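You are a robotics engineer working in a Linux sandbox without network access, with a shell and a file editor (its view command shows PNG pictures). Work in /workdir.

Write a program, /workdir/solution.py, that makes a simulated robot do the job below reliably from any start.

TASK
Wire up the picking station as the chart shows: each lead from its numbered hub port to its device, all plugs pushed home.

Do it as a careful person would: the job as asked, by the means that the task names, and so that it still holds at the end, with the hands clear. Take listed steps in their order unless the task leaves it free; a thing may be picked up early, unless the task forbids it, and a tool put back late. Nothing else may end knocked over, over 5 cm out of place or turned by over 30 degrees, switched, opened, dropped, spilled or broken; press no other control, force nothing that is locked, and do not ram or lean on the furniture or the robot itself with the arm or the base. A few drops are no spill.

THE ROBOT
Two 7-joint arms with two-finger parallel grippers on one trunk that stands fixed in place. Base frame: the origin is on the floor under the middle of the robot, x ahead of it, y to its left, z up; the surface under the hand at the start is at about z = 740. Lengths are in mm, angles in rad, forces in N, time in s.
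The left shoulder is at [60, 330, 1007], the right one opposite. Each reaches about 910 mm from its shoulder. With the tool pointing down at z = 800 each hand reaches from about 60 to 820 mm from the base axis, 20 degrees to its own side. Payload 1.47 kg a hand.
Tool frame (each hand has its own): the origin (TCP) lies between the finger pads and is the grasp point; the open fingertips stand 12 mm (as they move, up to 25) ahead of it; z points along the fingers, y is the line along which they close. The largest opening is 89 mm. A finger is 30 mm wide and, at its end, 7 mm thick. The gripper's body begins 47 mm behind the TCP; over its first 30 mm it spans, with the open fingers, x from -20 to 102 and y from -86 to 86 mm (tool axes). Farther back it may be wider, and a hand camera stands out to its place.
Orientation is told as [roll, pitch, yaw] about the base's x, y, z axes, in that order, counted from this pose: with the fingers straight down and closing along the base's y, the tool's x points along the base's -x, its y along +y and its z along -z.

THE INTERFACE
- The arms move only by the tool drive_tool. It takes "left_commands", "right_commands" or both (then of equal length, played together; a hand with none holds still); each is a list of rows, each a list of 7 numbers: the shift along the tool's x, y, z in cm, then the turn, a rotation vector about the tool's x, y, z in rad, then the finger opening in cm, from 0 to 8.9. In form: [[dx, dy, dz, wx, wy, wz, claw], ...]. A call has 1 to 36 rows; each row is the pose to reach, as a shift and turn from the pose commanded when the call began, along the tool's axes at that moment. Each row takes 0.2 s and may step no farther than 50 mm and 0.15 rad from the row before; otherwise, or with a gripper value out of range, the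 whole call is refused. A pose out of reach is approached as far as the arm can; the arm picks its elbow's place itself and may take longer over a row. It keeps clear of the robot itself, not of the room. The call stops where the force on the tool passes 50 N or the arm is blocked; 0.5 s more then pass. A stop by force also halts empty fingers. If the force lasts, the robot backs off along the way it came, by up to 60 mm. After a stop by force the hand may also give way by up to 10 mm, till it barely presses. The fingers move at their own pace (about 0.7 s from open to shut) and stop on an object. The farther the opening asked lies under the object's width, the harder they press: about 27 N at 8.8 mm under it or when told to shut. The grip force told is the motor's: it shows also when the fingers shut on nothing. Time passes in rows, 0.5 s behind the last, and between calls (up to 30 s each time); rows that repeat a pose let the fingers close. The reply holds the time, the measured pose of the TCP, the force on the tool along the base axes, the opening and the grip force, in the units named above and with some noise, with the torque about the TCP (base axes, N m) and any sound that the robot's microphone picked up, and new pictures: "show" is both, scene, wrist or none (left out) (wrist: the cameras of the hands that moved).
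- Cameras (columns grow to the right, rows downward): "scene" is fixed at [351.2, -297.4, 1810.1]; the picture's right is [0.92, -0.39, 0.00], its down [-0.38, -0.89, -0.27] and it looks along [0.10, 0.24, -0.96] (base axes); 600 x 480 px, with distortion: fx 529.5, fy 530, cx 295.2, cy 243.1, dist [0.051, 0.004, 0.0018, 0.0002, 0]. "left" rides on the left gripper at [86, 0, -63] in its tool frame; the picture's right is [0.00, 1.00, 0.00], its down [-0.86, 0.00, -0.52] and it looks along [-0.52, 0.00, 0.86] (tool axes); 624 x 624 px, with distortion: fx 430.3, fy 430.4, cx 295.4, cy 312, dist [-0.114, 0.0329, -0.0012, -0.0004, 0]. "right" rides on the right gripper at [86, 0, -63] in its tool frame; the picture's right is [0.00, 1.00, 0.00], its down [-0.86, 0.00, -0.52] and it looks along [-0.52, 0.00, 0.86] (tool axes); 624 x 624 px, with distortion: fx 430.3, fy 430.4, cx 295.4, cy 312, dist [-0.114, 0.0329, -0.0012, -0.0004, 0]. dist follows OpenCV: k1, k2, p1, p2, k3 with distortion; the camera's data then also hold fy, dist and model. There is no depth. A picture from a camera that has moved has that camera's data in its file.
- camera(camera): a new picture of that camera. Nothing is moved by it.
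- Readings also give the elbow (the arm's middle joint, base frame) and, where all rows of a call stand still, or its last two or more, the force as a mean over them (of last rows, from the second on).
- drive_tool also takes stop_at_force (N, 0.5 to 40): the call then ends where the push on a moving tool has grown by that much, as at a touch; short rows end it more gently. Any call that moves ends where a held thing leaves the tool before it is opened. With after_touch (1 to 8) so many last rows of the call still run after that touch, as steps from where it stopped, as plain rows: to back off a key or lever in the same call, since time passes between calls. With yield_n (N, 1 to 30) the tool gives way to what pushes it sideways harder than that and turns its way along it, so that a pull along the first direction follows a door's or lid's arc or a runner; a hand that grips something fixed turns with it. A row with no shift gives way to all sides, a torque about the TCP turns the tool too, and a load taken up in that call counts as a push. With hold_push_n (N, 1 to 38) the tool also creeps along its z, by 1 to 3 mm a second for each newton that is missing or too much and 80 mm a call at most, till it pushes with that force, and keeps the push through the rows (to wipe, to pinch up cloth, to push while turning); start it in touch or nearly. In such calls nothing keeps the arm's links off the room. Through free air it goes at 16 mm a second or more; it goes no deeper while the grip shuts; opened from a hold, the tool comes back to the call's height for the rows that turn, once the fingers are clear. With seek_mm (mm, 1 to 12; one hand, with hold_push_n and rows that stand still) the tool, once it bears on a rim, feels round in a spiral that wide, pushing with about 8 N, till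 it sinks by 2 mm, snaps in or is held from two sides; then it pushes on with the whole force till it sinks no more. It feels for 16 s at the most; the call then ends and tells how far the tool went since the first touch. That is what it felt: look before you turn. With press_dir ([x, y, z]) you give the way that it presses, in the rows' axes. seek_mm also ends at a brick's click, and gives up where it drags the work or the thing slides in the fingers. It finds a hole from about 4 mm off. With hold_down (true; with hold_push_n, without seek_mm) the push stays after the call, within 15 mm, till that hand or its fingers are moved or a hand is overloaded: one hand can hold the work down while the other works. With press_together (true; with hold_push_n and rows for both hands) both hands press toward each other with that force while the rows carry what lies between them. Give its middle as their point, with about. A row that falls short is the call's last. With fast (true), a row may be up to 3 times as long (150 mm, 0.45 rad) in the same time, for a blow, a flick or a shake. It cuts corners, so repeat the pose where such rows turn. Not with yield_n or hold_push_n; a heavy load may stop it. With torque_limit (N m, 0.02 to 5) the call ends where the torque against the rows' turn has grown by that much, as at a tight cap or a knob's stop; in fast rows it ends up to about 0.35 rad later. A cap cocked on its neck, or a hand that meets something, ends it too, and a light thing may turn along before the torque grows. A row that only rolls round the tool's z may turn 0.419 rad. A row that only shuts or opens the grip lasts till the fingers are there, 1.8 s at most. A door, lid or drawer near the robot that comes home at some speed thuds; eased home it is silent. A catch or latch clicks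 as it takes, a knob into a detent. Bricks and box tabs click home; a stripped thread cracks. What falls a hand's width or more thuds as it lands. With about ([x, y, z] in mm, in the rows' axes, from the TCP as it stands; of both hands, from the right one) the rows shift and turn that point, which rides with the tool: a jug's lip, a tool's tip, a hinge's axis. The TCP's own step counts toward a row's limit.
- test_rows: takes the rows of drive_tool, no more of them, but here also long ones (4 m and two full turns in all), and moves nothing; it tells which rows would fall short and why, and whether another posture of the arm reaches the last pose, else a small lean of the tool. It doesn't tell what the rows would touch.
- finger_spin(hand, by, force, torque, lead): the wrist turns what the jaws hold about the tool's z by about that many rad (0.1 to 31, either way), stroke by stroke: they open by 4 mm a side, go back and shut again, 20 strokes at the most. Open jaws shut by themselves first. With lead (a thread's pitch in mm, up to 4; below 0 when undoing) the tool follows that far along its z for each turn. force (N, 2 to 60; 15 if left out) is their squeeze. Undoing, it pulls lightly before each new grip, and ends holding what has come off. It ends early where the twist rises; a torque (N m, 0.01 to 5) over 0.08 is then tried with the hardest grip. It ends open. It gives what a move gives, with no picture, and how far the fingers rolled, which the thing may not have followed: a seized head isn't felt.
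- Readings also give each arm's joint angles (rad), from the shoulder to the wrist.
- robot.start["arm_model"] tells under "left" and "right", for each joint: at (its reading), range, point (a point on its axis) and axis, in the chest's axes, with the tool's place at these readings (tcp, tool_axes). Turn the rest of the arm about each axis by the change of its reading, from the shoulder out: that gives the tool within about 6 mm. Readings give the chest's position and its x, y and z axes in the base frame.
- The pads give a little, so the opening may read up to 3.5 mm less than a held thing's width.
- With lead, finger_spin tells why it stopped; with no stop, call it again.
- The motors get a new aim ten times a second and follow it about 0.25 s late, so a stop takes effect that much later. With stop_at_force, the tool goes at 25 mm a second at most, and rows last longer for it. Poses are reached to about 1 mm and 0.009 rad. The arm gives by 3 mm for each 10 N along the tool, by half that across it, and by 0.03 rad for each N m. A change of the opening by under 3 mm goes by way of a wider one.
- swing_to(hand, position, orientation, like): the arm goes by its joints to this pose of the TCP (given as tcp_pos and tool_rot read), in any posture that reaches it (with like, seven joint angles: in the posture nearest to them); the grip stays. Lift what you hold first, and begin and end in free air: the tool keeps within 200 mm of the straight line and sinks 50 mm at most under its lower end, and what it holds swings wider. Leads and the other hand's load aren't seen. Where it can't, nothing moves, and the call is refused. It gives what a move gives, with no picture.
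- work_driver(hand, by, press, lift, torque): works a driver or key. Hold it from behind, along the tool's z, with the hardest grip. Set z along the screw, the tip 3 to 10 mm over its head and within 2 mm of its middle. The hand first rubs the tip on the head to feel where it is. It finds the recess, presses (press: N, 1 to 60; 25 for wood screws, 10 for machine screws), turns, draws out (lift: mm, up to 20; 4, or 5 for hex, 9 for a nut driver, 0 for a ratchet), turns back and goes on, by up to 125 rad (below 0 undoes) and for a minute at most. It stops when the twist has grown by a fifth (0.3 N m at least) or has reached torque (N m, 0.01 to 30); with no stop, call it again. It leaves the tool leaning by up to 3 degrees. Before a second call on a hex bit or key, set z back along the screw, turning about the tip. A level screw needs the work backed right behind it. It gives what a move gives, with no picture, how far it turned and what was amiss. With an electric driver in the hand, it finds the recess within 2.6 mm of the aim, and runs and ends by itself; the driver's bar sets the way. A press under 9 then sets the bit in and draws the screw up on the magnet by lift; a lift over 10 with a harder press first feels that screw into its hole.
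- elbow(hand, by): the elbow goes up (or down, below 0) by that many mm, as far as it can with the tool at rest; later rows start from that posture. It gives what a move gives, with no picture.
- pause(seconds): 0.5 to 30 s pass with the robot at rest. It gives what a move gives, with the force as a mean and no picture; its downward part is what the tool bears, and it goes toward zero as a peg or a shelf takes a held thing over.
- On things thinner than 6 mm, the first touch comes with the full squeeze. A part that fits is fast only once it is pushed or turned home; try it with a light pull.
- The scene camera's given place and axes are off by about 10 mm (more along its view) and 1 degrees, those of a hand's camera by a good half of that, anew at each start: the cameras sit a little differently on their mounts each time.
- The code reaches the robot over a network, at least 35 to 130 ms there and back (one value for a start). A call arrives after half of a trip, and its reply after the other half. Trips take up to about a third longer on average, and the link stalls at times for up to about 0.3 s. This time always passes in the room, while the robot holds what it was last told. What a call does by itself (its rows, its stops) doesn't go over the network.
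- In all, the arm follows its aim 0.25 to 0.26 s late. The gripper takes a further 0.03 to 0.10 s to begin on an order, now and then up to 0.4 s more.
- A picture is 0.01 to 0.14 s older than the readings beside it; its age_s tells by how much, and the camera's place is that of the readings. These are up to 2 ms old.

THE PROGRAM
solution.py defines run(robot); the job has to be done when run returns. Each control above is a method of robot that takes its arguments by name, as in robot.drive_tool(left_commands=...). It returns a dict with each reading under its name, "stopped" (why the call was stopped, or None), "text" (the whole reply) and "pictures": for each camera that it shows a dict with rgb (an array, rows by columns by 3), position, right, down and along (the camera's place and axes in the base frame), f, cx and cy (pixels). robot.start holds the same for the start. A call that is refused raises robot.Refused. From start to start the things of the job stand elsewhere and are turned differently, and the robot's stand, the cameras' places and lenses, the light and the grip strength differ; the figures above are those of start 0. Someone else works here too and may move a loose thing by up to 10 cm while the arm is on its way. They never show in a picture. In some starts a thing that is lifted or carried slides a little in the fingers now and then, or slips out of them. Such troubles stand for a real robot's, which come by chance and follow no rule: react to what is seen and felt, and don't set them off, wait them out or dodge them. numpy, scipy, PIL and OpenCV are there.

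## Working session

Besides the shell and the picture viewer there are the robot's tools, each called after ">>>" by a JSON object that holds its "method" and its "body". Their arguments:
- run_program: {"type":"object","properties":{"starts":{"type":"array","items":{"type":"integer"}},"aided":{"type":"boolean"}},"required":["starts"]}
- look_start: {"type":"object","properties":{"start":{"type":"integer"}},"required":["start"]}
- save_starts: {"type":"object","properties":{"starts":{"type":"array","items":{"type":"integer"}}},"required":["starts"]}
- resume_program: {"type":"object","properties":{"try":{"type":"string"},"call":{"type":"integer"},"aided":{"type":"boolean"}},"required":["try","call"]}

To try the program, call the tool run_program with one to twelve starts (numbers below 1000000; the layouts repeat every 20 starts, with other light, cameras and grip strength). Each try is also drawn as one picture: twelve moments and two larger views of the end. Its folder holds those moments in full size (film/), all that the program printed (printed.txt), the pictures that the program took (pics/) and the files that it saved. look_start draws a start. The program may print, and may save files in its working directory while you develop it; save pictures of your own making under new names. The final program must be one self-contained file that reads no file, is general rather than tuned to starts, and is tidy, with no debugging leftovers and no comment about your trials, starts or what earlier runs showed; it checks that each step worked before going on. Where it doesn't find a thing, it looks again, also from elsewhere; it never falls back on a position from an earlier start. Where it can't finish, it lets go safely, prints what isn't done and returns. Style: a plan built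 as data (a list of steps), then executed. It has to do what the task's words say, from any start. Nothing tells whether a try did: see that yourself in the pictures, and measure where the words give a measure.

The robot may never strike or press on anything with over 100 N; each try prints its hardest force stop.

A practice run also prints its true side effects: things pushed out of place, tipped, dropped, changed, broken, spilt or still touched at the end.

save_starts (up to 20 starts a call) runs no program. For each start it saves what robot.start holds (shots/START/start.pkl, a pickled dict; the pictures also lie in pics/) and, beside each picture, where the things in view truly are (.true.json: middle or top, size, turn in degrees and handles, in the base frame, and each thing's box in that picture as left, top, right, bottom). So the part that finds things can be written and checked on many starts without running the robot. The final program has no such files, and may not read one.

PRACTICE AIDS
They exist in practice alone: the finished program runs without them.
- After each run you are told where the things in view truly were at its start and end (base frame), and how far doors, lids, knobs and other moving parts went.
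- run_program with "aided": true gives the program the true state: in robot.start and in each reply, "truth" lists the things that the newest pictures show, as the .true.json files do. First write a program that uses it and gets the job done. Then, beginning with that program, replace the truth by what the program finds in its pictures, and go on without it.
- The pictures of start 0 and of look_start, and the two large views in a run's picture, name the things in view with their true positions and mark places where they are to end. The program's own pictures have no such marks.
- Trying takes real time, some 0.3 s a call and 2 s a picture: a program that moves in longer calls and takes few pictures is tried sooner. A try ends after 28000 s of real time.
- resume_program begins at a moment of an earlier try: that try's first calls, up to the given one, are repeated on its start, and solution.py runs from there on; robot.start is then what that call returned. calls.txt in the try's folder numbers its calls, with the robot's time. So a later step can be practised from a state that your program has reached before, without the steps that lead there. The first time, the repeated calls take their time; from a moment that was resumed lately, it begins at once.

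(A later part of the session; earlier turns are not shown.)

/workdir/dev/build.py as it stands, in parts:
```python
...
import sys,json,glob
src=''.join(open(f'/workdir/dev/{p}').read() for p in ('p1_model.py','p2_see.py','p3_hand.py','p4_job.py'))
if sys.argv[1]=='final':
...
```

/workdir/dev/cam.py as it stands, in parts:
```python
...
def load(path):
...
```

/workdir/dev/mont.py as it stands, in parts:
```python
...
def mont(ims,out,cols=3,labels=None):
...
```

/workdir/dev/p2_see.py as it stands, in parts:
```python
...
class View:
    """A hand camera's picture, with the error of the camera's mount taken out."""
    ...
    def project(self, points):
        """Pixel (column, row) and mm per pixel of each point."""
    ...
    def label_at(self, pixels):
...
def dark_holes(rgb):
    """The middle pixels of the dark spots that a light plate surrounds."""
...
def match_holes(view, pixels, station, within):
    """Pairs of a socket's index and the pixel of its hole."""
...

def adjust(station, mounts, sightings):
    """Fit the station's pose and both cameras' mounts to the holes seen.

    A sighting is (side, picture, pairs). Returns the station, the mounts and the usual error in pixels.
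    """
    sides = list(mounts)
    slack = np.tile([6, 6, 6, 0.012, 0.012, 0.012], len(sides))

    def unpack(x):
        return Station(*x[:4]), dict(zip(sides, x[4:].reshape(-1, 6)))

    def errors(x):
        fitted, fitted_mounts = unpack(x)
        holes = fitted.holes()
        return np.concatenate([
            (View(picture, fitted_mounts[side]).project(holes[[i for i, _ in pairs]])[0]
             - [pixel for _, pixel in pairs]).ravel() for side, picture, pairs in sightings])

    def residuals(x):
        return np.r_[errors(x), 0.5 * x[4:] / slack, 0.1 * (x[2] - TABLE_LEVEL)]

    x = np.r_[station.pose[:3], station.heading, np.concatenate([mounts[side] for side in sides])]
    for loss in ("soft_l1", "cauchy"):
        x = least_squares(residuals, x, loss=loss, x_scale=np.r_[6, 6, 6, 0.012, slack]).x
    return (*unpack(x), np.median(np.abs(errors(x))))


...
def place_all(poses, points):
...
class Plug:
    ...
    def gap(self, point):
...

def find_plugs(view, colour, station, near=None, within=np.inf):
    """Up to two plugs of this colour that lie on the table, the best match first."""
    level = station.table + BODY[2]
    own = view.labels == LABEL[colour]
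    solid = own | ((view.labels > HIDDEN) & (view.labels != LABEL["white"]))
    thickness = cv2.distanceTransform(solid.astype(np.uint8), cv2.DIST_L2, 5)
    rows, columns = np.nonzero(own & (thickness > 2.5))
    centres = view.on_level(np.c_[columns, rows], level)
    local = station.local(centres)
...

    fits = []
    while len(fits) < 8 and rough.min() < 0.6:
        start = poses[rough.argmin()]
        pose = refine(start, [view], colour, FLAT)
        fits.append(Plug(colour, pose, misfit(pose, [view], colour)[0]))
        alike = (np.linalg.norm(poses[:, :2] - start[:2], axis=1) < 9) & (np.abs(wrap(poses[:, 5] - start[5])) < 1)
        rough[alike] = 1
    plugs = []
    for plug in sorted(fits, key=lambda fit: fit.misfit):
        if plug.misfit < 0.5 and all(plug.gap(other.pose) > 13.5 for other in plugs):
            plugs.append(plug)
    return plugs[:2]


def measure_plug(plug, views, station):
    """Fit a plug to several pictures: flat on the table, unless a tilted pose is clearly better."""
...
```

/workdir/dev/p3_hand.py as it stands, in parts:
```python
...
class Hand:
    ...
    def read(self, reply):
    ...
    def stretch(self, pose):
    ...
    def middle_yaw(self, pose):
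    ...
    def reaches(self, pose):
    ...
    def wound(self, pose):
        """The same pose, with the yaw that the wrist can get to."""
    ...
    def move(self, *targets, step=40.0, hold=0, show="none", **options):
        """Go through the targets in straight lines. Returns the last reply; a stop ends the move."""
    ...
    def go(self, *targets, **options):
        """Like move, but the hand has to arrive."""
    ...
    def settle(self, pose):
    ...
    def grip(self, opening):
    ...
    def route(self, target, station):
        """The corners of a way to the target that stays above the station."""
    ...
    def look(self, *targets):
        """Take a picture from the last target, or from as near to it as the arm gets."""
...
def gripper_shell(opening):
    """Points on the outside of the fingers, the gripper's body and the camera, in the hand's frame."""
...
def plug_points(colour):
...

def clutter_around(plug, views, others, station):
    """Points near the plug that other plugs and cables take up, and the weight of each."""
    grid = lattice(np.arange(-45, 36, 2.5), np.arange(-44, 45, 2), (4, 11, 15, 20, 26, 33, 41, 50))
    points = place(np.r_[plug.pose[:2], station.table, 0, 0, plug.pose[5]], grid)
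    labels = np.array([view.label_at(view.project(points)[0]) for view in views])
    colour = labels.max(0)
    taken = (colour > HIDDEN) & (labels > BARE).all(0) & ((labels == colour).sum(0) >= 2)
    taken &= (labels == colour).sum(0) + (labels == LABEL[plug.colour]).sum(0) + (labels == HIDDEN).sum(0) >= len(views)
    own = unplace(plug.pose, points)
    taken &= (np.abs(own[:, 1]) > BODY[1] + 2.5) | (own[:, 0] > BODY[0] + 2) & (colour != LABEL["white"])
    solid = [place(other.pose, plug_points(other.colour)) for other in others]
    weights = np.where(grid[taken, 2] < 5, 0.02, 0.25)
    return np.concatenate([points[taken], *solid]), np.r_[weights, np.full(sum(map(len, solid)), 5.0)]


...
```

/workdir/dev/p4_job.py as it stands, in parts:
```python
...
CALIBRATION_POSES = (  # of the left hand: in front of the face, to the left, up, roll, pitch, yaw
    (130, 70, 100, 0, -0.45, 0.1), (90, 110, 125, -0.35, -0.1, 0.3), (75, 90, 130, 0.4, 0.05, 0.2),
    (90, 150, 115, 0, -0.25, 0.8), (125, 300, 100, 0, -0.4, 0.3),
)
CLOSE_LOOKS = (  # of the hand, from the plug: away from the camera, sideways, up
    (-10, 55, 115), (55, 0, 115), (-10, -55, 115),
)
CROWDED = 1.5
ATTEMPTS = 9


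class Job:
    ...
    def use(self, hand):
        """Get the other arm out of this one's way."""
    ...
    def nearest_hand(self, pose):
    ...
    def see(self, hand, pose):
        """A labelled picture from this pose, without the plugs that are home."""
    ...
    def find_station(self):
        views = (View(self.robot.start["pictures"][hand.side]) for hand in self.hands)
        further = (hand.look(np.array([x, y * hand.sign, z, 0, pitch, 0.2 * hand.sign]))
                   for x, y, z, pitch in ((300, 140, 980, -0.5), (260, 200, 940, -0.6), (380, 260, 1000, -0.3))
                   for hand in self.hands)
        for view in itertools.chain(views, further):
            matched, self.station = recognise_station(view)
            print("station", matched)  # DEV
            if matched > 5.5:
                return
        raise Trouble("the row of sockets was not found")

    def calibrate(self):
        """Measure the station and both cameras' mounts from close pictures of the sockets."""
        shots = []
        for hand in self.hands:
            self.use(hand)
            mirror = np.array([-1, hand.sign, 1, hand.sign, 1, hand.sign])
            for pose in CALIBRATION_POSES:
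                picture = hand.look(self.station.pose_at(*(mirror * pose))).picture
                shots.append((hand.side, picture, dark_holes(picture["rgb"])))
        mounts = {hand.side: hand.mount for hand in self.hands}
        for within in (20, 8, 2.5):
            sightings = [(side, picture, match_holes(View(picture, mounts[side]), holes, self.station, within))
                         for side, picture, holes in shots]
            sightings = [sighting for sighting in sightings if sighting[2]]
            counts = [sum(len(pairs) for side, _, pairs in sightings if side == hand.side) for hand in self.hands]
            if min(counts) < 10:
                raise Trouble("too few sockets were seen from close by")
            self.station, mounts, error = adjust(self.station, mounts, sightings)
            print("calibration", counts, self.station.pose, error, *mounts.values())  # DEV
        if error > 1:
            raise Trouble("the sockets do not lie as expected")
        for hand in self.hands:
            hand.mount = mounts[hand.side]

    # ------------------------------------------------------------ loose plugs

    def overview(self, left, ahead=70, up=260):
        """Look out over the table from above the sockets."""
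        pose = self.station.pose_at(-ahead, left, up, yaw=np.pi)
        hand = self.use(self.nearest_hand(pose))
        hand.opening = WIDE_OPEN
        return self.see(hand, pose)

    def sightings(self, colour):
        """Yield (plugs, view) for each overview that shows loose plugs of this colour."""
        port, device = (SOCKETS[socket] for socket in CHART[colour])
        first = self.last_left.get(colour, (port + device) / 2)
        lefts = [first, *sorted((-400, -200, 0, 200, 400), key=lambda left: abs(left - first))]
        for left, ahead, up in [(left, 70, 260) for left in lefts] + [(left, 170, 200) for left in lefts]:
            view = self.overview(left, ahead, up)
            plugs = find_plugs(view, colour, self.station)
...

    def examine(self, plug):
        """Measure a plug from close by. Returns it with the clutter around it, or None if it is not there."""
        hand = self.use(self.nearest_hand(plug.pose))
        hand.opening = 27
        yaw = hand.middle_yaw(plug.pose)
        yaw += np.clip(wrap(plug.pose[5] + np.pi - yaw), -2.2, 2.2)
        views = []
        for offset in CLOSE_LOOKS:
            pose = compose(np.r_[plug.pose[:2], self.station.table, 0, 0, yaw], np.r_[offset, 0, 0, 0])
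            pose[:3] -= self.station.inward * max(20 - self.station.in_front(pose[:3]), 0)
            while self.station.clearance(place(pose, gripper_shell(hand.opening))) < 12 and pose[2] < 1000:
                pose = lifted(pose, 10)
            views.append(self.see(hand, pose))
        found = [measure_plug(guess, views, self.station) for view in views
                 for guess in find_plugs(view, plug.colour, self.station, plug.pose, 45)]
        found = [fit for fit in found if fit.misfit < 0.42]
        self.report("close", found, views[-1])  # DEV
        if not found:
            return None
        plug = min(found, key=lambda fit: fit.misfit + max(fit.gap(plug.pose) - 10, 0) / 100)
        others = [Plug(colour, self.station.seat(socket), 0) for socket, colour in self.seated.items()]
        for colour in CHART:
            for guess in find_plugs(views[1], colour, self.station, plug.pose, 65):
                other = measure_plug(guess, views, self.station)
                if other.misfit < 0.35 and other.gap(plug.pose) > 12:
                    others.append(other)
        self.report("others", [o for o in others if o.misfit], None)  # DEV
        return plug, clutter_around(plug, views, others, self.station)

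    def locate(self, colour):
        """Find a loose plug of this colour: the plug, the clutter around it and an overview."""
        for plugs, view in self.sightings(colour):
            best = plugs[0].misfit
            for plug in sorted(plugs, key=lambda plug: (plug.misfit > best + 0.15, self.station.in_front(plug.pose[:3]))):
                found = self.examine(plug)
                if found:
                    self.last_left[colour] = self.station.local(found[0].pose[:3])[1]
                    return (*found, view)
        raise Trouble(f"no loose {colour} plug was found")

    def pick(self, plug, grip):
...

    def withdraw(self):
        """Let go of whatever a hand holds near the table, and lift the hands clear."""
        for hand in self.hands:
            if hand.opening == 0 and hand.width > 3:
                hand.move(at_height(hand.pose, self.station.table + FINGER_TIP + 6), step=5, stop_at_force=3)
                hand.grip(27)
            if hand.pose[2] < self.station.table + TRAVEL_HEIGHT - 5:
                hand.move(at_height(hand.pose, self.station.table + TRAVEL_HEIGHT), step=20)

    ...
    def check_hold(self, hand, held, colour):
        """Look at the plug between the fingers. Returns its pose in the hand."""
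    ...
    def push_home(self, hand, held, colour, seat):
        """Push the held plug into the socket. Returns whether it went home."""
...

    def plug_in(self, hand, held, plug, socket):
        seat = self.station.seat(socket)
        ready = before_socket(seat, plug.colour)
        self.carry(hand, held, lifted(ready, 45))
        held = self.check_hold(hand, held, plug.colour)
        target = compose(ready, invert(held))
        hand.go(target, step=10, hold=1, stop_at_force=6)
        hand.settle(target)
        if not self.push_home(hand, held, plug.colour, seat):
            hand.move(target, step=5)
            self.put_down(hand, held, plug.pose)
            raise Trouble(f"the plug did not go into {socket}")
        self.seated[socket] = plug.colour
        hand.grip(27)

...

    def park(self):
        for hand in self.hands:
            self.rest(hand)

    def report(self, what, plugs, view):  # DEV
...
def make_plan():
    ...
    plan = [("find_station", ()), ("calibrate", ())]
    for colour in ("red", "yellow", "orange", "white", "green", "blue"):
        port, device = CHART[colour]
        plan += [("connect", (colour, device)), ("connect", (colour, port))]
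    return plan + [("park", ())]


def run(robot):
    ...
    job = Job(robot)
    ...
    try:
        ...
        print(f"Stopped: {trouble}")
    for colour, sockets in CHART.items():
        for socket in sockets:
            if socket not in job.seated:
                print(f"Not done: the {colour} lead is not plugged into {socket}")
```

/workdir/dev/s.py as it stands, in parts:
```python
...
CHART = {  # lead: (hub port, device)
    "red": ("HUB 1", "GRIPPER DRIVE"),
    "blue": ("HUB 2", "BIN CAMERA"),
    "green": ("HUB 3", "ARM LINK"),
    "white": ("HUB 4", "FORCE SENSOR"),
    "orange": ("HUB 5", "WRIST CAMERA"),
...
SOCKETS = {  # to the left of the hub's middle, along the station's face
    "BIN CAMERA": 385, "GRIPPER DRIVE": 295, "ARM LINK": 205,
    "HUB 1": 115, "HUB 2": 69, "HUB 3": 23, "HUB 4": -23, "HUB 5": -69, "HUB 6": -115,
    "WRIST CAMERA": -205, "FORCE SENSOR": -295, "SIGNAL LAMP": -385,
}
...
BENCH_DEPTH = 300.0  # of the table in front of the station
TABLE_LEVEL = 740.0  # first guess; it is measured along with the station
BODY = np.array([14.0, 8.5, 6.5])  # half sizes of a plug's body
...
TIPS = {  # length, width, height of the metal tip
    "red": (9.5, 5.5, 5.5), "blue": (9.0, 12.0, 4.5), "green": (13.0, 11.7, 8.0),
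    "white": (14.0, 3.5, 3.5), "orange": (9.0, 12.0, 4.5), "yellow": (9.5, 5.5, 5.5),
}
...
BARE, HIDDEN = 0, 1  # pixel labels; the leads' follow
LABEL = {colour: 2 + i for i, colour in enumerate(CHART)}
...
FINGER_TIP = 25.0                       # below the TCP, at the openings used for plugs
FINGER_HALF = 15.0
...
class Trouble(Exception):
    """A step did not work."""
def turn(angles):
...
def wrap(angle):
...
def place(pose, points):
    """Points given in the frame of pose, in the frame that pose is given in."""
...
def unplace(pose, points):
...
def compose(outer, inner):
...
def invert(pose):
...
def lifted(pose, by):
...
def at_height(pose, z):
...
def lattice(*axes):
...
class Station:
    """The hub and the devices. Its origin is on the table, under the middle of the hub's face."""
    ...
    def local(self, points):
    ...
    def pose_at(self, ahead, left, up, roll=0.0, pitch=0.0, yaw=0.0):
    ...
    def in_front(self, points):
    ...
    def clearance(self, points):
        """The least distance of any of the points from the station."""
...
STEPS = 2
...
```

```bash
cd /workdir/dev; python3 - <<'E'
s=open('p3_hand.py').read()
a=s.index('def clutter_around')
s=s[:a]+'''def solid_clutter(plugs):
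    """Points on these plugs, and how much it matters that a finger keeps off each."""
    points = np.concatenate([np.zeros((0, 3))] + [place(plug.pose, plug_points(plug.colour)) for plug in plugs])
    return points, np.full(len(points), 5.0)


def clutter_around(plug, views, others, station):
    """As solid_clutter, together with the cables near the plug: the places coloured in all the views."""
    grid = lattice(np.arange(-55, 36, 2.5), np.arange(-44, 45, 2), (4, 11, 15, 20, 26, 33, 41, 50))
    points = place(np.r_[plug.pose[:2], station.table, 0, 0, plug.pose[5]], grid)
    labels = np.array([view.label_at(view.project(points)[0]) for view in views])
    taken = np.zeros(len(points), bool)
    x, y, _ = unplace(plug.pose, points).T
    for colour, label in LABEL.items():
        shown = (labels > BARE).all(0) & ((labels == label).sum(0) >= 2)
        if colour == plug.colour:
            shown &= np.abs(y) > np.where(x > -BODY[0] - 3, BODY[1] + 2.5, 5.5)
        elif colour == "white":  # metal tips look white too
            shown &= (np.abs(y) > BODY[1]) | (x < BODY[0] - 3)
        taken |= shown
    solid, weights = solid_clutter(others)
    return np.r_[points[taken], solid], np.r_[np.where(grid[taken, 2] < 5, 0.05, 0.25), weights]


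@dataclass(frozen=True)
class Hold:
    """A way to hold a plug."""
    part: str
    spot: tuple    # between the fingers, in the plug's frame
    facings: tuple  # the hand's yaw in the plug's frame
    opening: float
    depths: tuple  # the least and the most that the fingertips go past the plug's axis
    cost: float


ALONG, ACROSS = (np.pi, 0.0), (np.pi / 2, -np.pi / 2)
HOLDS = (
    Hold("sides", (-5.5, 0), ALONG, 27, (-1.5, 4.0), 0.0),
    Hold("sides", (-5.5, 0), ALONG, 22, (-1.5, 4.0), 0.3),
    Hold("sides", (-5.5, 0), ALONG, 27, (-1.5, 1.2), 0.0),
    Hold("sides", (-5.5, 0), ALONG, 22, (-1.5, 1.2), 0.3),
    Hold("sides", (16, 0), ALONG, 23, (-1.5, 1.2), 1.5),
    Hold("boot", (-31, 0), ALONG, 12, (1.8, 5.0), 1.0),
    Hold("ends", (0, 0), ACROSS, 35, (-4.0, -4.0), 1.0),
    Hold("ends", (0, 9), ACROSS, 35, (-4.0, -4.0), 1.3),
    Hold("ends", (0, -9), ACROSS, 35, (-4.0, -4.0), 1.3),
)
TILTS = lattice((0, 0.2, -0.2, 0.35, -0.35), (0, 0.17, 0.32, -0.17))  # roll and pitch of the hand
WIDTHS = {"sides": (11.5, 18.5), "boot": (3.0, 9.5), "ends": (25.5, 30.0)}


@dataclass
class Grip:
    hand: Hand
    hold: Hold
    pose: np.ndarray
    crowding: float
    cost: float

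    def held(self, plug, hand_pose):
        """Where the plug sits in the hand once the fingers have shut on it."""
        held = compose(invert(hand_pose), plug.pose)
        if self.hold.part == "sides":
            return np.array([held[0], 0, held[2], 0, held[4], np.pi * round(held[5] / np.pi)])
        return held

    def plugs_in(self, plug, seat, station):
        """Whether the plug can go into this seat held like this."""
        grasp = invert(self.held(plug, self.pose))
        poses = [compose(pose, grasp) for pose in np.linspace(before_socket(seat, plug.colour), seat, 3)]
        shell = gripper_shell(27)
        return self.hold.part == "sides" and all(
            self.hand.reaches(pose) and station.clearance(place(pose, shell)) > 2 for pose in poses)


def before_socket(seat, colour, gap=5.0):
    return compose(seat, np.array([-TIPS[colour][0] - gap, 0, 0, 0, 0, 0]))


def backed_off(pose, by):
    return np.r_[place(pose, [0, 0, by]), pose[3:]]


def grips_for(plug, hands, seat, clutter, station):
    """The ways to take the plug from above, the best first."""
    points, weights = clutter
    upright = np.r_[plug.pose[:3], 0, plug.pose[4:]]
    grips = []
    for hold, tilt in itertools.product(HOLDS, TILTS):
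        if hold.part == "ends" and tilt.any():
            continue
        shell = gripper_shell(hold.opening)
        for facing in hold.facings:
            pose = compose(upright, np.array([*hold.spot, 0, 0, 0, facing]))
            pose[3:5] = np.clip(pose[3:5], -0.5, 0.5) + tilt
            rise = turn(pose[3:])[2]
            room = pose[2] - station.table - 0.8 - np.abs(rise[:2]) @ [FINGER_HALF, hold.opening / 2 + 7]
            depth = min(hold.depths[1], room / rise[2])
            if depth < max(hold.depths[0], 10.5 * abs(tilt[0]) - 4.1):
                continue
            pose = backed_off(pose, FINGER_TIP - depth)
            if min(station.clearance(place(backed_off(pose, by), shell)) for by in (0, 20)) < 3:
                continue
            x, y, z = unplace(pose, points).T
            outer = hold.opening / 2 + np.interp(z, [-25, -10, 10, 20], [9, 15, 19, 36])
            crowding = weights[(np.abs(x) < FINGER_HALF + 1.5) & (np.abs(y) < outer) & (z > -FINGER_TIP - 0.5)].sum()
            cost = crowding + hold.cost + 0.5 * (facing == 0) + np.abs(tilt) @ [3, 2] + 0.05 * (4 - depth)
            grips += [Grip(hand, hold, pose, crowding, cost + max(hand.stretch(pose), hand.stretch(seat)) / 300)
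                      for hand in hands if hand.reaches(pose)]
    return sorted(grips, key=lambda grip: grip.cost)


def free_spots(plug, view, station, goal, headings):
    """Poses near the plug at which it would lie in the open, the best first."""
    shifts = lattice(np.arange(-110, 111, 10), np.arange(-110, 111, 10), headings)
    poses = np.zeros((len(shifts), 6))
    poses[:, :2], poses[:, 2], poses[:, 5] = plug.pose[:2] + shifts[:, :2], station.table + BODY[2], shifts[:, 2]
    footprint = place_all(poses, lattice(np.arange(-26, 27, 4), np.arange(-28, 29, 4), [-3]))
    labels = view.label_at(view.project(footprint)[0])
    vacated = (np.abs(unplace(plug.pose, footprint)[..., :2] - [-12, 0]) < [42, 11]).all(-1)
    taken = np.where(labels == HIDDEN, 0.15, labels > HIDDEN) * ~vacated
    ahead = station.in_front(poses[:, :3])
    cost = (30 * taken.mean(1) + np.maximum(85 - ahead, 0) / 10 + np.maximum(ahead - BENCH_DEPTH + 70, 0) / 10
            + np.linalg.norm(poses[:, :2] - goal[:2], axis=1) / 250 + np.linalg.norm(shifts[:, :2], axis=1) / 200
            + np.abs(wrap(poses[:, 5] - plug.pose[5])) / 2)
    return poses[cost.argsort()]


'''
open('p3_hand.py','w').write(s)

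s=open('p2_see.py').read()
s=s.replace('''    """Fit the station's pose and both cameras' mounts to the holes seen.
''','''    """Fit the station's place on the table and both cameras' mounts to the holes seen.
''')
s=s.replace("        return Station(*x[:4]), dict(zip(sides, x[4:].reshape(-1, 6)))","        return Station(*x[:4]), dict(zip(sides, x[4:].reshape(-1, 6)))")
s=s.replace("def adjust(station, mounts, sightings):","def adjust(station, mounts, sightings, leeway):")
s=s.replace("A sighting is (side, picture, pairs). Returns the station, the mounts and the usual error in pixels.","A sighting is (side, picture, pairs); leeway is that of the table's level.\n    Returns the station, the mounts and the usual error in pixels.")
s=s.replace("0.1 * (x[2] - TABLE_LEVEL)]","0.5 * (x[2] - station.table) / leeway]")
open('p2_see.py','w').write(s)

s=open('p4_job.py').read()
s=s.replace("((300, 140, 980, -0.5), (260, 200, 940, -0.6), (380, 260, 1000, -0.3))","((320, 230, 980, -0.35), (300, 300, 940, -0.5), (400, 200, 1000, -0.2))")
a=s.index('    def calibrate(self):');b=s.index('    # ------------------------------------------------------------ loose plugs')
s=s[:a]+'''    def calibrate(self):
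        """Measure the station and both cameras' mounts from close pictures of the sockets."""
        shots = []
        for hand in self.hands:
            self.use(hand)
            mirror = np.array([-1, hand.sign, 1, hand.sign, 1, hand.sign])
            for pose in CALIBRATION_POSES:
                picture = hand.look(self.station.pose_at(*(mirror * pose))).picture
                shots.append((hand.side, picture, dark_holes(picture["rgb"])))
        for within in (20, 8):
            self.fit_station(shots, within, leeway=5)
        self.station = Station(*self.station.pose[:2], self.feel_table(), self.station.heading)
        if self.fit_station(shots, 2.5, leeway=0.05) > 1:
            raise Trouble("the sockets do not lie as expected")

    def fit_station(self, shots, within, leeway):
        mounts = {hand.side: hand.mount for hand in self.hands}
        sightings = [(side, picture, match_holes(View(picture, mounts[side]), holes, self.station, within))
                     for side, picture, holes in shots]
        sightings = [sighting for sighting in sightings if sighting[2]]
        if any(sum(len(pairs) for side, _, pairs in sightings if side == own) < 8 for own in mounts):
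            raise Trouble("too few sockets were seen from close by")
        self.station, mounts, error = adjust(self.station, mounts, sightings, leeway)
        print("calibration", self.station.pose, round(error, 2), *mounts.values())  # DEV
        for hand in self.hands:
            hand.mount = mounts[hand.side]
        return error

    def feel_table(self):
        """Touch a bare spot with the fingertips. Returns the table's level."""
        view = self.overview(-250)
        spots = place(self.station.pose, lattice(np.arange(-200, -99, 10), np.arange(-350, -149, 10), [0]))
        patch = lattice(*[np.arange(-32, 33, 2)] * 2, [0])
        taken = (view.label_at(view.project(spots[:, None] + patch)[0]) != BARE).sum(1)
        for spot in spots[taken.argsort()[:40:15]]:
            touch = np.r_[spot + [0, 0, FINGER_TIP], 0, 0, -np.pi / 2]
            hand = self.use(self.nearest_hand(touch))
            hand.opening = 27
            hand.go(*hand.route(lifted(touch, 20), self.station))
            stopped = hand.move(lifted(touch, -6), step=1.5, hold=2, stop_at_force=3)["stopped"]
            level = hand.pose[2] - FINGER_TIP
            print("  table", level, hand.force, hand.pose)  # DEV
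            self.withdraw()
            if stopped and abs(level - self.station.table) < 2.5:
                return level
        raise Trouble("the table was not felt where it was seen")

'''+s[b:]
a=s.index('    def examine(self, plug):');b=s.index('    def withdraw(self):')
s=s[:a]+'''    def examine(self, plug):
        """Measure a plug from close by. Returns it with the clutter around it, or None if it is not there."""
        hand = self.use(self.nearest_hand(plug.pose))
        hand.opening = 27
        yaw = hand.middle_yaw(plug.pose)
        yaw += np.clip(wrap(plug.pose[5] + np.pi - yaw), -2.2, 2.2)
        views = []
        for offset in CLOSE_LOOKS:
            pose = compose(np.r_[plug.pose[:2], self.station.table, 0, 0, yaw], np.r_[offset, 0, 0, 0])
            while self.station.clearance(place(pose, gripper_shell(hand.opening))) < 15:
                pose[:3] += [0, 0, 8] - 4 * self.station.inward
            views.append(self.see(hand, pose))
        fits = [fit for colour in CHART for fit in measure_plugs(views, colour, self.station, plug.pose)]
        self.report("close", fits, views[-1])  # DEV
        own = [fit for fit in fits if fit.colour == plug.colour and fit.gap(plug.pose) < 45]
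        if not own:
            return None
        plug = min(own, key=lambda fit: fit.misfit + max(fit.gap(plug.pose) - 10, 0) / 100)
        others = [fit for fit in fits if fit.gap(plug.pose) > 12 or fit.colour not in (plug.colour, "white")]
        return plug, clutter_around(plug, views, others + self.seated_plugs(), self.station)

    def seated_plugs(self):
        return [Plug(colour, self.station.seat(socket), 0.0) for socket, colour in self.seated.items()]

    def open_sockets(self, colour):
        return sorted((socket for socket in CHART[colour] if socket not in self.seated), key=SOCKETS.get)

    def pair_off(self, plugs):
        """Give each plug an open socket, so that the lead's legs do not cross. The handiest pair comes first."""
        sockets = self.open_sockets(plugs[0].colour)
        plugs = [plug for plug in plugs if plug.misfit < plugs[0].misfit + 0.2]
        if len(sockets) < 2 or len(plugs) < 2:
            return [(plug, sockets[0]) for plug in plugs]
        if unplace(plugs[0].pose, plugs[1].pose[:3])[1] < 0:
            plugs = plugs[::-1]

        def effort(pair):
            plug, seat = pair[0], self.station.seat(pair[1])
            clutter = solid_clutter([other for other in plugs if other is not plug])
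            costs = (grip.cost for grip in grips_for(plug, self.hands, seat, clutter, self.station)
                     if grip.crowding < CROWDED and grip.plugs_in(plug, seat, self.station))
            return next(costs, 20) + self.station.in_front(plug.pose[:3]) / 80

        return sorted(zip(plugs, sockets), key=effort)

    def locate(self, colour):
        """Find a loose plug of this colour: the plug, the clutter around it, its socket and an overview."""
        for plugs, view in self.sightings(colour):
            for plug, socket in self.pair_off(plugs):
                found = self.examine(plug)
                if found:
                    self.last_left[colour] = self.station.local(found[0].pose[:3])[1]
                    return (*found, socket, view)
        raise Trouble(f"no loose {colour} plug was found")

    def pick(self, plug, grip):
        """Shut the fingers on the plug. Returns its pose in the hand."""
        hand = self.use(grip.hand)
        hand.opening = grip.hold.opening
        above = backed_off(grip.pose, 20)
        hand.go(*hand.route(above, self.station), hold=1)
        hand.settle(above)
        hand.go(grip.pose, step=5, hold=1, stop_at_force=6)
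        hand.settle(grip.pose)
        hand.grip(0)
        print("  gripped", hand.pose - hand.wound(grip.pose), hand.width, hand.force)  # DEV
        least, most = WIDTHS[grip.hold.part]
        if not least < hand.width < most:
            width = hand.width
            hand.grip(grip.hold.opening)
            raise Trouble(f"the fingers shut to {width:.0f} mm, not on the plug's {grip.hold.part}")
        return grip.held(plug, hand.pose)

    def carry(self, hand, target, level):
        """Bring the hand with its plug to the target, without tugging at the cable."""
        width = hand.width
        hand.go(at_height(hand.pose, level), at_height(target, level), target, step=15, hold=1, stop_at_force=6)
        if hand.width < width - 2:
            raise Trouble("the plug slipped out of the fingers")

    def put_down(self, hand, target, opening):
        """Carry the held plug to where the hand is at the target, low if the way is clear, and let go."""
        shell = gripper_shell(opening)
        level = max(hand.pose[2], target[2]) + 25
        way = np.linspace(at_height(hand.pose, level), at_height(hand.wound(target), level), 12)
        if min(self.station.clearance(place(pose, shell)) for pose in way) < 3:
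            level = self.station.table + CARRY_HEIGHT
        self.carry(hand, lifted(target, 8), level)
        hand.move(target, step=3, stop_at_force=3)
        hand.grip(opening)

    def shift(self, plug, grip, seat, view):
        """Lay the plug down where it can be taken the right way for its socket."""
        hand, shell = grip.hand, gripper_shell(grip.hold.opening)
        headings = np.r_[plug.pose[5], self.station.heading + np.array([-1.5, 0, 1.5])]
        grasp = invert(grip.held(plug, grip.pose))
        for spot in free_spots(plug, view, self.station, seat, headings)[:300]:
            target = compose(spot, grasp)
            handy = any(other.reaches(compose(spot, HALF_TURN)) and other.reaches(compose(seat, HALF_TURN))
                        for other in self.hands)
            if handy and hand.reaches(target) and self.station.clearance(place(target, shell)) > 5:
                print("  shift to", self.station.local(spot[:3]), spot[5])  # DEV
                self.put_down(hand, compose(spot, invert(self.pick(plug, grip))), grip.hold.opening)
                return
        raise Trouble("there is no free place to lay the plug")

'''+s[b:]
a=s.index('    def plug_in(self');b=s.index('    def park(self):')
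s=s[:a]+'''    def plug_in(self, plug, grip, socket):
        hand, seat = grip.hand, self.station.seat(socket)
        ready = before_socket(seat, plug.colour)
        held = self.pick(plug, grip)
        above = at_height(compose(ready, invert(held)), self.station.table + CARRY_HEIGHT)
        self.carry(hand, above, above[2])
        held = self.check_hold(hand, held, plug.colour)
        target = compose(ready, invert(held))
        hand.go(target, step=10, hold=1, stop_at_force=6)
        hand.settle(target)
        if not self.push_home(hand, held, plug.colour, seat):
            hand.move(target, step=5)
            self.put_down(hand, compose(plug.pose, invert(held)), grip.hold.opening)
            raise Trouble(f"the plug did not go into {socket}")
        self.seated[socket] = plug.colour
        hand.grip(27)

    def wire(self, colour):
        """Plug in both ends of a lead. A plug that cannot be taken for that is first moved into the open."""
        tolerated = CROWDED
        for _ in range(ATTEMPTS):
            if not self.open_sockets(colour):
                return
            try:
                plug, clutter, socket, view = self.locate(colour)
                seat = self.station.seat(socket)
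                grips = grips_for(plug, self.hands, seat, clutter, self.station)
                for g in grips[:1] + [g for g in grips if g.plugs_in(plug, seat, self.station)][:1]: print("  grip", socket, g.hand.side, g.hold.part, g.hold.spot, g.hold.opening, g.pose, round(g.cost, 2), round(g.crowding, 2), g.plugs_in(plug, seat, self.station))  # DEV
                grips = [grip for grip in grips if grip.crowding < tolerated] or grips[:1]
                direct = next((grip for grip in grips if grip.plugs_in(plug, seat, self.station)), None)
                if direct:
                    self.plug_in(plug, direct, socket)
                    tolerated = CROWDED
                elif grips:
                    tolerated += CROWDED
                    self.shift(plug, grips[0], seat, view)
                else:
                    raise Trouble("no hand gets at the plug")
            except Trouble as trouble:
                print(f"{colour} lead: {trouble}")
            finally:
                self.withdraw()

'''+s[b:]
s=s.replace('''        port, device = CHART[colour]
        plan += [("connect", (colour, device)), ("connect", (colour, port))]
''','''        plan.append(("wire", (colour,)))
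''')
s=s.replace("ATTEMPTS = 9\n","ATTEMPTS = 7\nCARRY_HEIGHT = 115.0\nHALF_TURN = np.array([0, 0, 0, 0, 0, np.pi])\n")
open('p4_job.py','w').write(s)

s=open('p2_see.py').read()
s=s.rstrip('\n')+'''


def measure_plugs(views, colour, station, near):
    """The plugs of this colour near a place, as all the close views show them."""
    guesses = sorted((guess for view in views for guess in find_plugs(view, colour, station, near, 70)),
                     key=lambda guess: guess.misfit)
    fits = []
    for guess in guesses:
        if not any(guess.gap(fit.pose) < 4 and abs(wrap(guess.pose[5] - fit.pose[5])) < 0.3 for fit in fits):
            fits.append(measure_plug(guess, views, station))
    return distinct(fits, 0.42)


'''
s=s.replace('''    plugs = []
    for plug in sorted(fits, key=lambda fit: fit.misfit):
        if plug.misfit < 0.5 and all(plug.gap(other.pose) > 13.5 for other in plugs):
            plugs.append(plug)
    return plugs[:2]
''','''    return distinct(fits, 0.5)
''')
s=s.replace('''def find_plugs(view''','''def distinct(fits, worst):
    """The best two fits that are not of the same plug."""
    plugs = []
    for plug in sorted(fits, key=lambda fit: fit.misfit):
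        if plug.misfit < worst and all(plug.gap(other.pose) > 13.5 for other in plugs):
            plugs.append(plug)
    return plugs[:2]


def find_plugs(view''')
open('p2_see.py','w').write(s)
s=open('p4_job.py').read()
s=s.replace('''    for colour, sockets in CHART.items():
        for socket in sockets:
            if socket not in job.seated:
''','''    if STEPS: return print("seated", job.seated)  # DEV
    for colour, sockets in CHART.items():
        for socket in sockets:
            if socket not in job.seated:
''')
open('p4_job.py','w').write(s)
E
python3 build.py dev 5; python3 -c "import s"
```

```text
(no output)
```

>>> {"method": "run_program", "body": {"starts": [0]}}

```text
start 0: the program ran to its end; ended at 340 s after 146 calls; force stops 0; side effects: none; picture: runs/008_start0/film.png
truly, at the start (base frame, mm): blue lead middle [386.0, 320.0, 742.0]; blue plug middle [417.0, 203.0, 746.0], turned -154.0 degrees; blue plug middle [457.0, 222.0, 746.0], turned -154.0 degrees; red lead middle [604.0, 245.0, 742.0]; red plug middle [571.0, 129.0, 746.0], turned 175.0 degrees; red plug middle [614.0, 125.0, 746.0], turned 175.0 degrees; green lead middle [483.0, 78.0, 742.0]; green plug middle [397.0, -10.0, 746.0], turned 146.0 degrees; green plug middle [434.0, -34.0, 746.0], turned 146.0 degrees; orange lead middle [530.0, -129.0, 742.0]; orange plug middle [508.0, -29.0, 746.0], turned 7.0 degrees; orange plug middle [552.0, -24.0, 746.0], turned 7.0 degrees; white lead middle [416.0, -407.0, 742.0]; white plug middle [377.0, -290.0, 746.0], turned 8.0 degrees; white plug middle [421.0, -284.0, 746.0], turned 8.0 degrees; yellow lead middle [584.0, -311.0, 742.0]
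truly, at the end (base frame, mm): blue lead middle [386.0, 320.0, 742.0]; blue plug middle [417.0, 203.0, 746.0], turned -154.0 degrees; blue plug middle [457.0, 222.0, 746.0], turned -155.0 degrees; red lead middle [522.0, 152.0, 763.0]; red plug middle [631.0, 65.0, 785.0], turned -90.0 degrees; red plug middle [631.0, 245.0, 785.0], turned -90.0 degrees; green lead middle [484.0, 78.0, 742.0]; green plug middle [397.0, -10.0, 746.0], turned 146.0 degrees; green plug middle [434.0, -34.0, 746.0], turned 146.0 degrees; orange lead middle [547.0, -154.0, 770.0]; orange plug middle [630.0, -119.0, 785.0], turned -90.0 degrees; orange plug middle [631.0, -255.0, 785.0], turned -90.0 degrees; white lead middle [399.0, -408.0, 742.0]; white plug middle [377.0, -289.0, 746.0], turned 4.0 degrees; white plug middle [420.0, -284.0, 746.0], turned 1.0 degrees; yellow lead middle [541.0, -297.0, 758.0]
.6, 0.003, 0.172, -3.141185307179586]
   heard 99 snap
  pushed [-0.65 -0.61  0.1   0.   -0.01 -0.  ] [-1.7 -1.2 -0.1] snap True
  overview #102 ye[-135.2, -226.0, 6.5]r0.00p0.00h75m0.15
  close #105 ye[-134.9, -226.4, 6.5]r0.00p0.00h74m0.11
  grip HUB 6 right sides (-5.5, 0) 27 [ 508.98 -281.08  767.54    0.      0.     -1.84] 1.98 0.0 True
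  grip HUB 6 right sides (-5.5, 0) 27 [ 508.98 -281.08  767.54    0.      0.     -1.84] 1.98 0.0 True
  gripped [ 0.52 -0.92  0.26 -0.    0.    0.  ] 17.4 [ 0.    0.03 -0.05]
  in hand [ -6.16   0.   -21.29   0.     0.     3.14] [ 1.43 -0.44 -1.1   0.   -0.01  0.  ] [0.29] [0.22] [609.8, -164.4, 855.7, 0.0, 0.005, -3.14]
   heard 117 snap
  pushed [ 0.25 -0.31  0.2   0.01 -0.01 -0.  ] [-0.1  0.2 -0.4] snap True
== wire ('orange',) call 119 t 265.7
  overview #120 or[-137.3, 21.6, 6.5]r0.00p0.00h99m0.12 or[-94.0, 27.0, 6.5]r0.00p0.00h97m0.13
  close #123 or[-93.2, 26.7, 6.5]r0.00p0.00h97m0.13 or[-136.8, 21.6, 6.5]r0.00p0.00h97m0.14
  grip WRIST CAMERA right sides (-5.5, 0) 27 [552.61 -28.09 767.54   0.     0.    -1.46] 1.93 0.0 True
  grip WRIST CAMERA right sides (-5.5, 0) 27 [552.61 -28.09 767.54   0.     0.    -1.46] 1.93 0.0 True
  gripped [ 0.19  0.39  0.26  0.01 -0.    0.  ] 16.8 [0.28 0.15 0.16]
  in hand [ -5.18   0.   -21.25   0.    -0.     3.14] [ 1.1  -0.43 -0.92  0.   -0.06  0.02] [0.3] [0.23] [612.3, -254.4, 854.2, -0.005, -0.002, -3.138]
   heard 130 snap
  pushed [ 0.16 -0.71 -0.1  -0.   -0.01  0.  ] [-0.6  0.1 -0.6] snap True
  overview #133 or[-141.8, 23.2, 6.5]r0.00p0.00h82m0.14
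  close #136 gr[-210.1, 17.3, 6.5]r0.00p0.00h-124m0.13 or[-141.0, 22.2, 7.6]r-0.03p0.07h84m0.10
  grip HUB 5 right sides (-5.5, 0) 27 [503.75 -31.23 768.98   0.    -0.07  -1.67] 2.03 0.0 True
  grip HUB 5 right sides (-5.5, 0) 27 [503.75 -31.23 768.98   0.    -0.07  -1.67] 2.03 0.0 True
  gripped [-0.15 -0.47  0.42  0.   -0.   -0.01] 16.7 [ 0.21 -0.05 -0.04]
  in hand [ -6.05   0.   -21.37   0.    -0.    -3.14] [ 1.13 -0.75 -0.9   0.    0.02  0.01] [0.31] [0.17] [611.1, -118.3, 853.9, -0.002, -0.002, -3.138]
  pushed [-8.15  1.09 -0.82  0.01 -0.01  0.  ] [-2.2 -0.4 -0.9] None True
   heard 144 snap
  sought [ 1.05 -0.61  0.88  0.01 -0.03 -0.01] [-7.47 -0.04  0.96] snap stopped in row 3 (right hand): it sank and bears again, or is held from two sides; the commanded pose is now the measured one
seated {'HUB 1': 'red', 'GRIPPER DRIVE': 'red', 'SIGNAL LAMP': 'yellow', 'HUB 6': 'yellow', 'WRIST CAMERA': 'orange', 'HUB 5': 'orange'}
```

```bash
cd /workdir; cut -c1-200 runs/008_start0/printed.txt | head -52
```

```text
== find_station () call 0 t 0.0
station 8.949971719299903
== calibrate () call 0 t 0.0
calibration [645.24 -49.62 739.     0.     0.     0.  ] 0.31 [-1.65 -0.75  4.72 -0.01  0.01  0.  ] [-2.5  -0.73  7.69  0.    0.01  0.  ]
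calibration [645.24 -49.62 739.     0.     0.     0.  ] 0.31 [-1.66 -0.75  4.72 -0.01  0.01  0.  ] [-2.5  -0.73  7.69  0.    0.01  0.  ]
  table 740.1 [ 0.3 -0.4  0.5] [ 466.2  -279.    765.1     0.      0.     -1.57]
calibration [645.2  -49.27 740.04   0.     0.     0.  ] 0.21 [-1.05  0.29  3.57 -0.01  0.01  0.  ] [-2.51 -0.35  6.83 -0.    0.01  0.  ]
== wire ('red',) call 17 t 43.5
  overview #19 re[-30.0, 172.8, 6.5]r0.00p0.00h-96m0.12 re[-73.9, 176.9, 6.5]r0.00p0.00h-97m0.16
  close #22 re[-74.7, 178.0, 6.5]r0.00p0.00h-96m0.11 re[-30.8, 173.8, 6.5]r0.00p0.00h-94m0.12
  grip HUB 1 left sides (-5.5, 0) 27 [570.89 134.12 767.54   0.     0.     1.47] 2.1 0.0 True
  grip HUB 1 left sides (-5.5, 0) 27 [570.89 134.12 767.54   0.     0.     1.47] 2.1 0.0 True
  gripped [ 0.31  0.18 -0.34  0.   -0.    0.01] 16.7 [-0.17 -0.04  0.03]
  in hand [ -5.75   0.   -20.65   0.    -0.     3.14] [-1.92  0.6   2.75  0.   -0.05 -0.  ] [0.39] [0.24] [610.4, 65.8, 856.1, 0.003, -0.002, 3.1399999999999997]
   heard 31 snap
  pushed [-0.3  -0.71  0.1  -0.   -0.    0.  ] [-1.8 -1.1  0.3] snap True
  overview #34 re[-18.8, 153.0, 6.5]r0.00p0.00h-36m0.10
  close #37 re[-20.0, 152.9, 6.5]r0.00p0.00h-36m0.23
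  grip GRIPPER DRIVE left boot (-31, 0) 12 [596.88 123.88 768.02   0.     0.17   2.52] 3.3 0.0 False
  shift to [-89.94 242.99   6.5 ] 5.660267835877143
  gripped [ 0.92 -0.18  2.98 -0.    0.   -0.  ] 0.0 [-1.59  0.93  4.5 ]
red lead: the fingers shut to 0 mm, not on the plug's boot
  overview #47 re[-19.0, 150.2, 6.5]r0.00p0.00h-36m0.10
  close #50 re[-19.8, 150.4, 6.5]r0.00p0.00h-36m0.26
  grip GRIPPER DRIVE right boot (-31, 0) 12 [597.73 116.04 767.92   0.2    0.    -0.64] 4.84 0.0 False
  shift to [-99.75 240.48   6.5 ] 5.647604750092969
  gripped [-0.33 -0.14 -0.42 -0.    0.   -0.  ] 7.6 [-0.09  0.05  0.32]
  overview #64 re[-99.4, 295.5, 6.5]r0.00p0.00h41m0.13
  close #67 re[-98.9, 294.5, 6.5]r0.00p0.00h39m0.11
  grip GRIPPER DRIVE left sides (-5.5, 0) 27 [541.75 241.66 767.54   0.     0.    -2.46] 1.92 0.0 True
  grip GRIPPER DRIVE left sides (-5.5, 0) 27 [541.75 241.66 767.54   0.     0.    -2.46] 1.92 0.0 True
  gripped [-0.05 -0.46 -0.64 -0.01  0.01  0.  ] 16.9 [ 0.01  0.06 -0.06]
  in hand [ -5.73   0.   -20.39   0.     0.     3.14] [-1.93  0.49  1.58  0.   -0.13 -0.  ] [0.42] [0.26] [609.5, 245.9, 855.4, 0.007, 0.004, 3.147185307179586]
   heard 81 snap
  pushed [-0.22 -0.91  0.1   0.   -0.01  0.  ] [-0.1  0.5 -0.1] snap True
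== wire ('yellow',) call 83 t 178.0
  overview #85 ye[-148.7, -176.1, 6.5]r0.00p0.00h128m0.12 ye[-112.8, -150.8, 6.5]r0.00p0.00h126m0.13
  close #88 ye[-111.8, -151.7, 6.5]r0.00p0.00h125m0.11 ye[-147.7, -177.0, 6.5]r0.00p0.00h126m0.12
  grip SIGNAL LAMP right sides (-5.5, 0) 27 [ 536.72 -205.63  770.34    0.      0.     -0.96] 2.08 0.0 False
  grip SIGNAL LAMP right sides (-5.5, 0) 27 [ 539.01 -208.93  769.99    0.      0.17   -0.96] 2.42 0.0 True
  gripped [-0.21  0.03 -0.19  0.    0.    0.  ] 16.9 [-0.04  0.05 -0.14]
  in hand [ -5.28   0.   -24.52   0.     0.17   3.14] [ 1.42 -0.77 -2.23  0.   -0.05  0.01] [0.37] [0.23] [607.7, -434.1, 856.6, 0.003, 0.172, -3.141185307179586]
   heard 99 snap
  pushed [-0.65 -0.61  0.1   0.   -0.01 -0.  ] [-1.7 -1.2 -0.1] snap True
  overview #102 ye[-135.2, -226.0, 6.5]r0.00p0.00h75m0.15
  close #105 ye[-134.9, -226.4, 6.5]r0.00p0.00h74m0.11
  grip HUB 6 right sides (-5.5, 0) 27 [ 508.98 -281.08  767.54    0.      0.     -1.84] 1.98 0.0 True
  grip HUB 6 right sides (-5.5, 0) 27 [ 508.98 -281.08  767.54    0.      0.     -1.84] 1.98 0.0 True
  gripped [ 0.52 -0.92  0.26 -0.    0.    0.  ] 17.4 [ 0.    0.03 -0.05]
  in hand [ -6.16   0.   -21.29   0.     0.     3.14] [ 1.43 -0.44 -1.1   0.   -0.01  0.  ] [0.29] [0.22] [609.8, -164.4, 855.7, 0.0, 0.005, -3.14]
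   heard 117 snap
  pushed [ 0.25 -0.31  0.2   0.01 -0.01 -0.  ] [-0.1  0.2 -0.4] snap True
```

View /workdir/runs/008_start0/film.png

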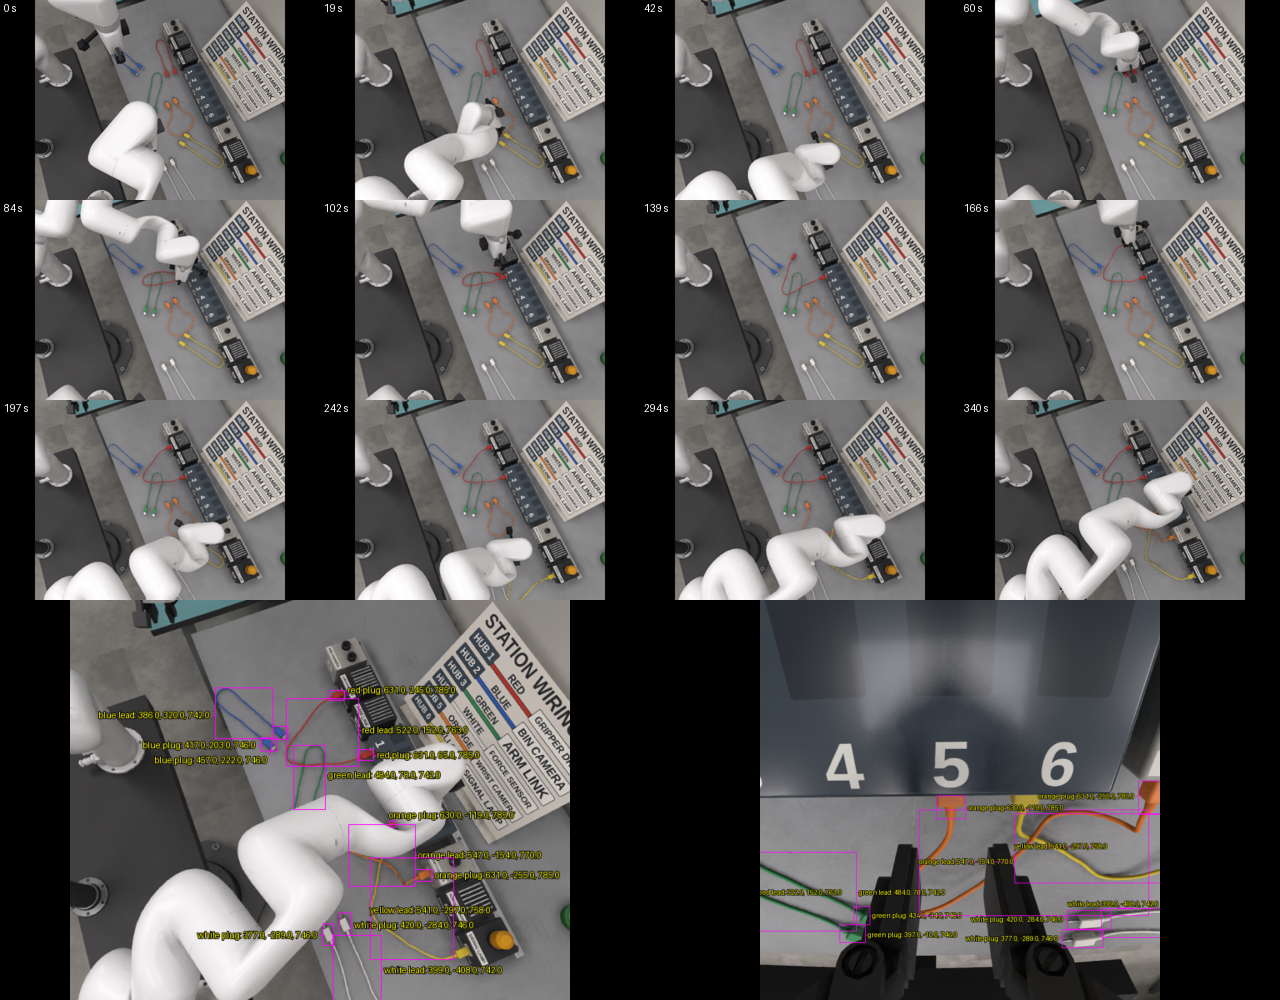

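```bash
cd /workdir/dev; cat > tr.py <<'E'
"""tr.py RUN first last : trace lines;  pic(run,n) gives the picture of call n"""
import sys,json,glob,os,numpy as np
from PIL import Image
def rundir(r): return sorted(glob.glob(f'/workdir/runs/{r}*'))[0]
def trace(r): return [json.loads(l) for l in open(rundir(r)+'/trace.txt')]
def files(r):
    T=[t for t in trace(r) if t['name']=='camera' or t['opt'].get('show') in('wrist',)]
    F=[f for f in sorted(glob.glob(rundir(r)+'/pics/*.png'),key=lambda f:int(os.path.basename(f).split('_')[0])) if not os.path.basename(f).startswith('000') and 'scene' not in f]
    F=F[len(F)-len(T):] if len(F)>len(T) else F
    return {t['n']:f for t,f in zip(T,F)}
def pic(f):
    j=json.load(open(f[:-4]+'.json'))
    j={k:(np.array(v) if isinstance(v,list) else v) for k,v in j.items()}
    j['rgb']=np.array(Image.open(f).convert('RGB'));return j
def states(r): return [json.loads(l) for l in open(rundir(r)+'/states.txt')]
if __name__=='__main__':
    if sys.argv[1]=='pics':
        F=files(sys.argv[2]);ns=[int(a) for a in sys.argv[4:]];size=int(sys.argv[3])
        import mont
        ns=[min(F,key=lambda k:abs(k-n)) for n in ns]
        mont.mont([Image.open(F[n]).convert('RGB').rotate(180).resize((size,size),Image.LANCZOS) for n in ns],'/workdir/v/a.png',min(len(ns),max(1,1900//size)),ns)
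    else:
      for t in trace(sys.argv[1]):
        if int(sys.argv[2])<=t['n']<=int(sys.argv[3]): print(t['n'],t['side'][0],t['rows'],t['t'],t.get('tcp_pos'),t.get('tool_rot'),'F',t.get('force'),'T',t.get('wrist_torque'),'w',t.get('width'),'el',t.get('elbow'),{k:v for k,v in t['opt'].items() if v!='none'},(t['stopped'] or '')[:60])
E
python3 tr.py 008 37 46; cat ../runs/008_start0/pics/019_left.json | head -c 600; python3 tr.py pics 008 470 34 35 36 37 47 64 29 79
```

```text
37 l 3 87.4 [647.4, 142.3, 894.6] [0.0, -0.002, 2.517] F [-0.1, 0.9, -0.6] T [-0.04, -0.01, -0.01] w 26.6 el [247.9, 264.6, 1227.6] {'show': 'wrist'} 
38 l 6 90.1 [593.5, 126.2, 788.0] [0.0, 0.171, 2.517] F [-0.2, 0.4, 0.0] T [-0.01, -0.01, 0.0] w 11.7 el [232.8, 264.9, 1240.2] {} 
39 l 2 91.0 [594.5, 125.6, 786.7] [0.0, 0.171, 2.517] F [0.2, -1.7, -0.2] T [-0.01, 0.0, -0.01] w 11.7 el [231.7, 264.3, 1241.2] {} 
40 l 2 92.0 [593.6, 126.0, 788.3] [0.0, 0.171, 2.517] F [-0.5, -1.3, -1.1] T [0.01, 0.01, 0.0] w 11.7 el [229.2, 262.0, 1239.8] {} 
41 l 2 93.0 [594.4, 125.6, 786.9] [0.0, 0.171, 2.517] F [0.9, -0.5, 0.4] T [0.0, -0.02, 0.0] w 11.7 el [230.8, 262.7, 1238.8] {} 
42 l 5 94.5 [597.3, 124.8, 769.1] [0.0, 0.169, 2.526] F [-0.7, -0.4, -0.8] T [0.05, 0.01, 0.0] w 11.7 el [243.2, 255.5, 1231.3] {'stop_at_force': 6} 
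43 l 2 95.5 [596.6, 123.8, 767.9] [0.0, 0.169, 2.517] F [0.4, 0.2, -0.6] T [0.05, 0.01, 0.03] w 11.7 el [241.4, 256.2, 1231.1] {} 
44 l 2 96.9 [597.8, 123.7, 771.0] [-0.002, 0.174, 2.517] F [-2.0, 0.9, 5.2] T [-0.01, 0.0, -0.04] w 0.0 el [241.2, 258.2, 1230.7] {} 
45 l 2 98.5 [597.6, 123.8, 771.2] [-0.002, 0.174, 2.517] F [-0.4, 0.0, -0.3] T [-0.01, -0.01, 0.0] w 12.2 el [241.2, 258.2, 1230.7] {} 
46 l 6 100.2 [597.0, 123.1, 870.9] [0.0, 0.166, 2.517] F [-0.5, 0.1, 0.0] T [-0.02, 0.01, 0.01] w 12.2 el [200.4, 274.9, 1266.3] {} cat: ../runs/008_start0/pics/019_left.json: No such file or directory
```

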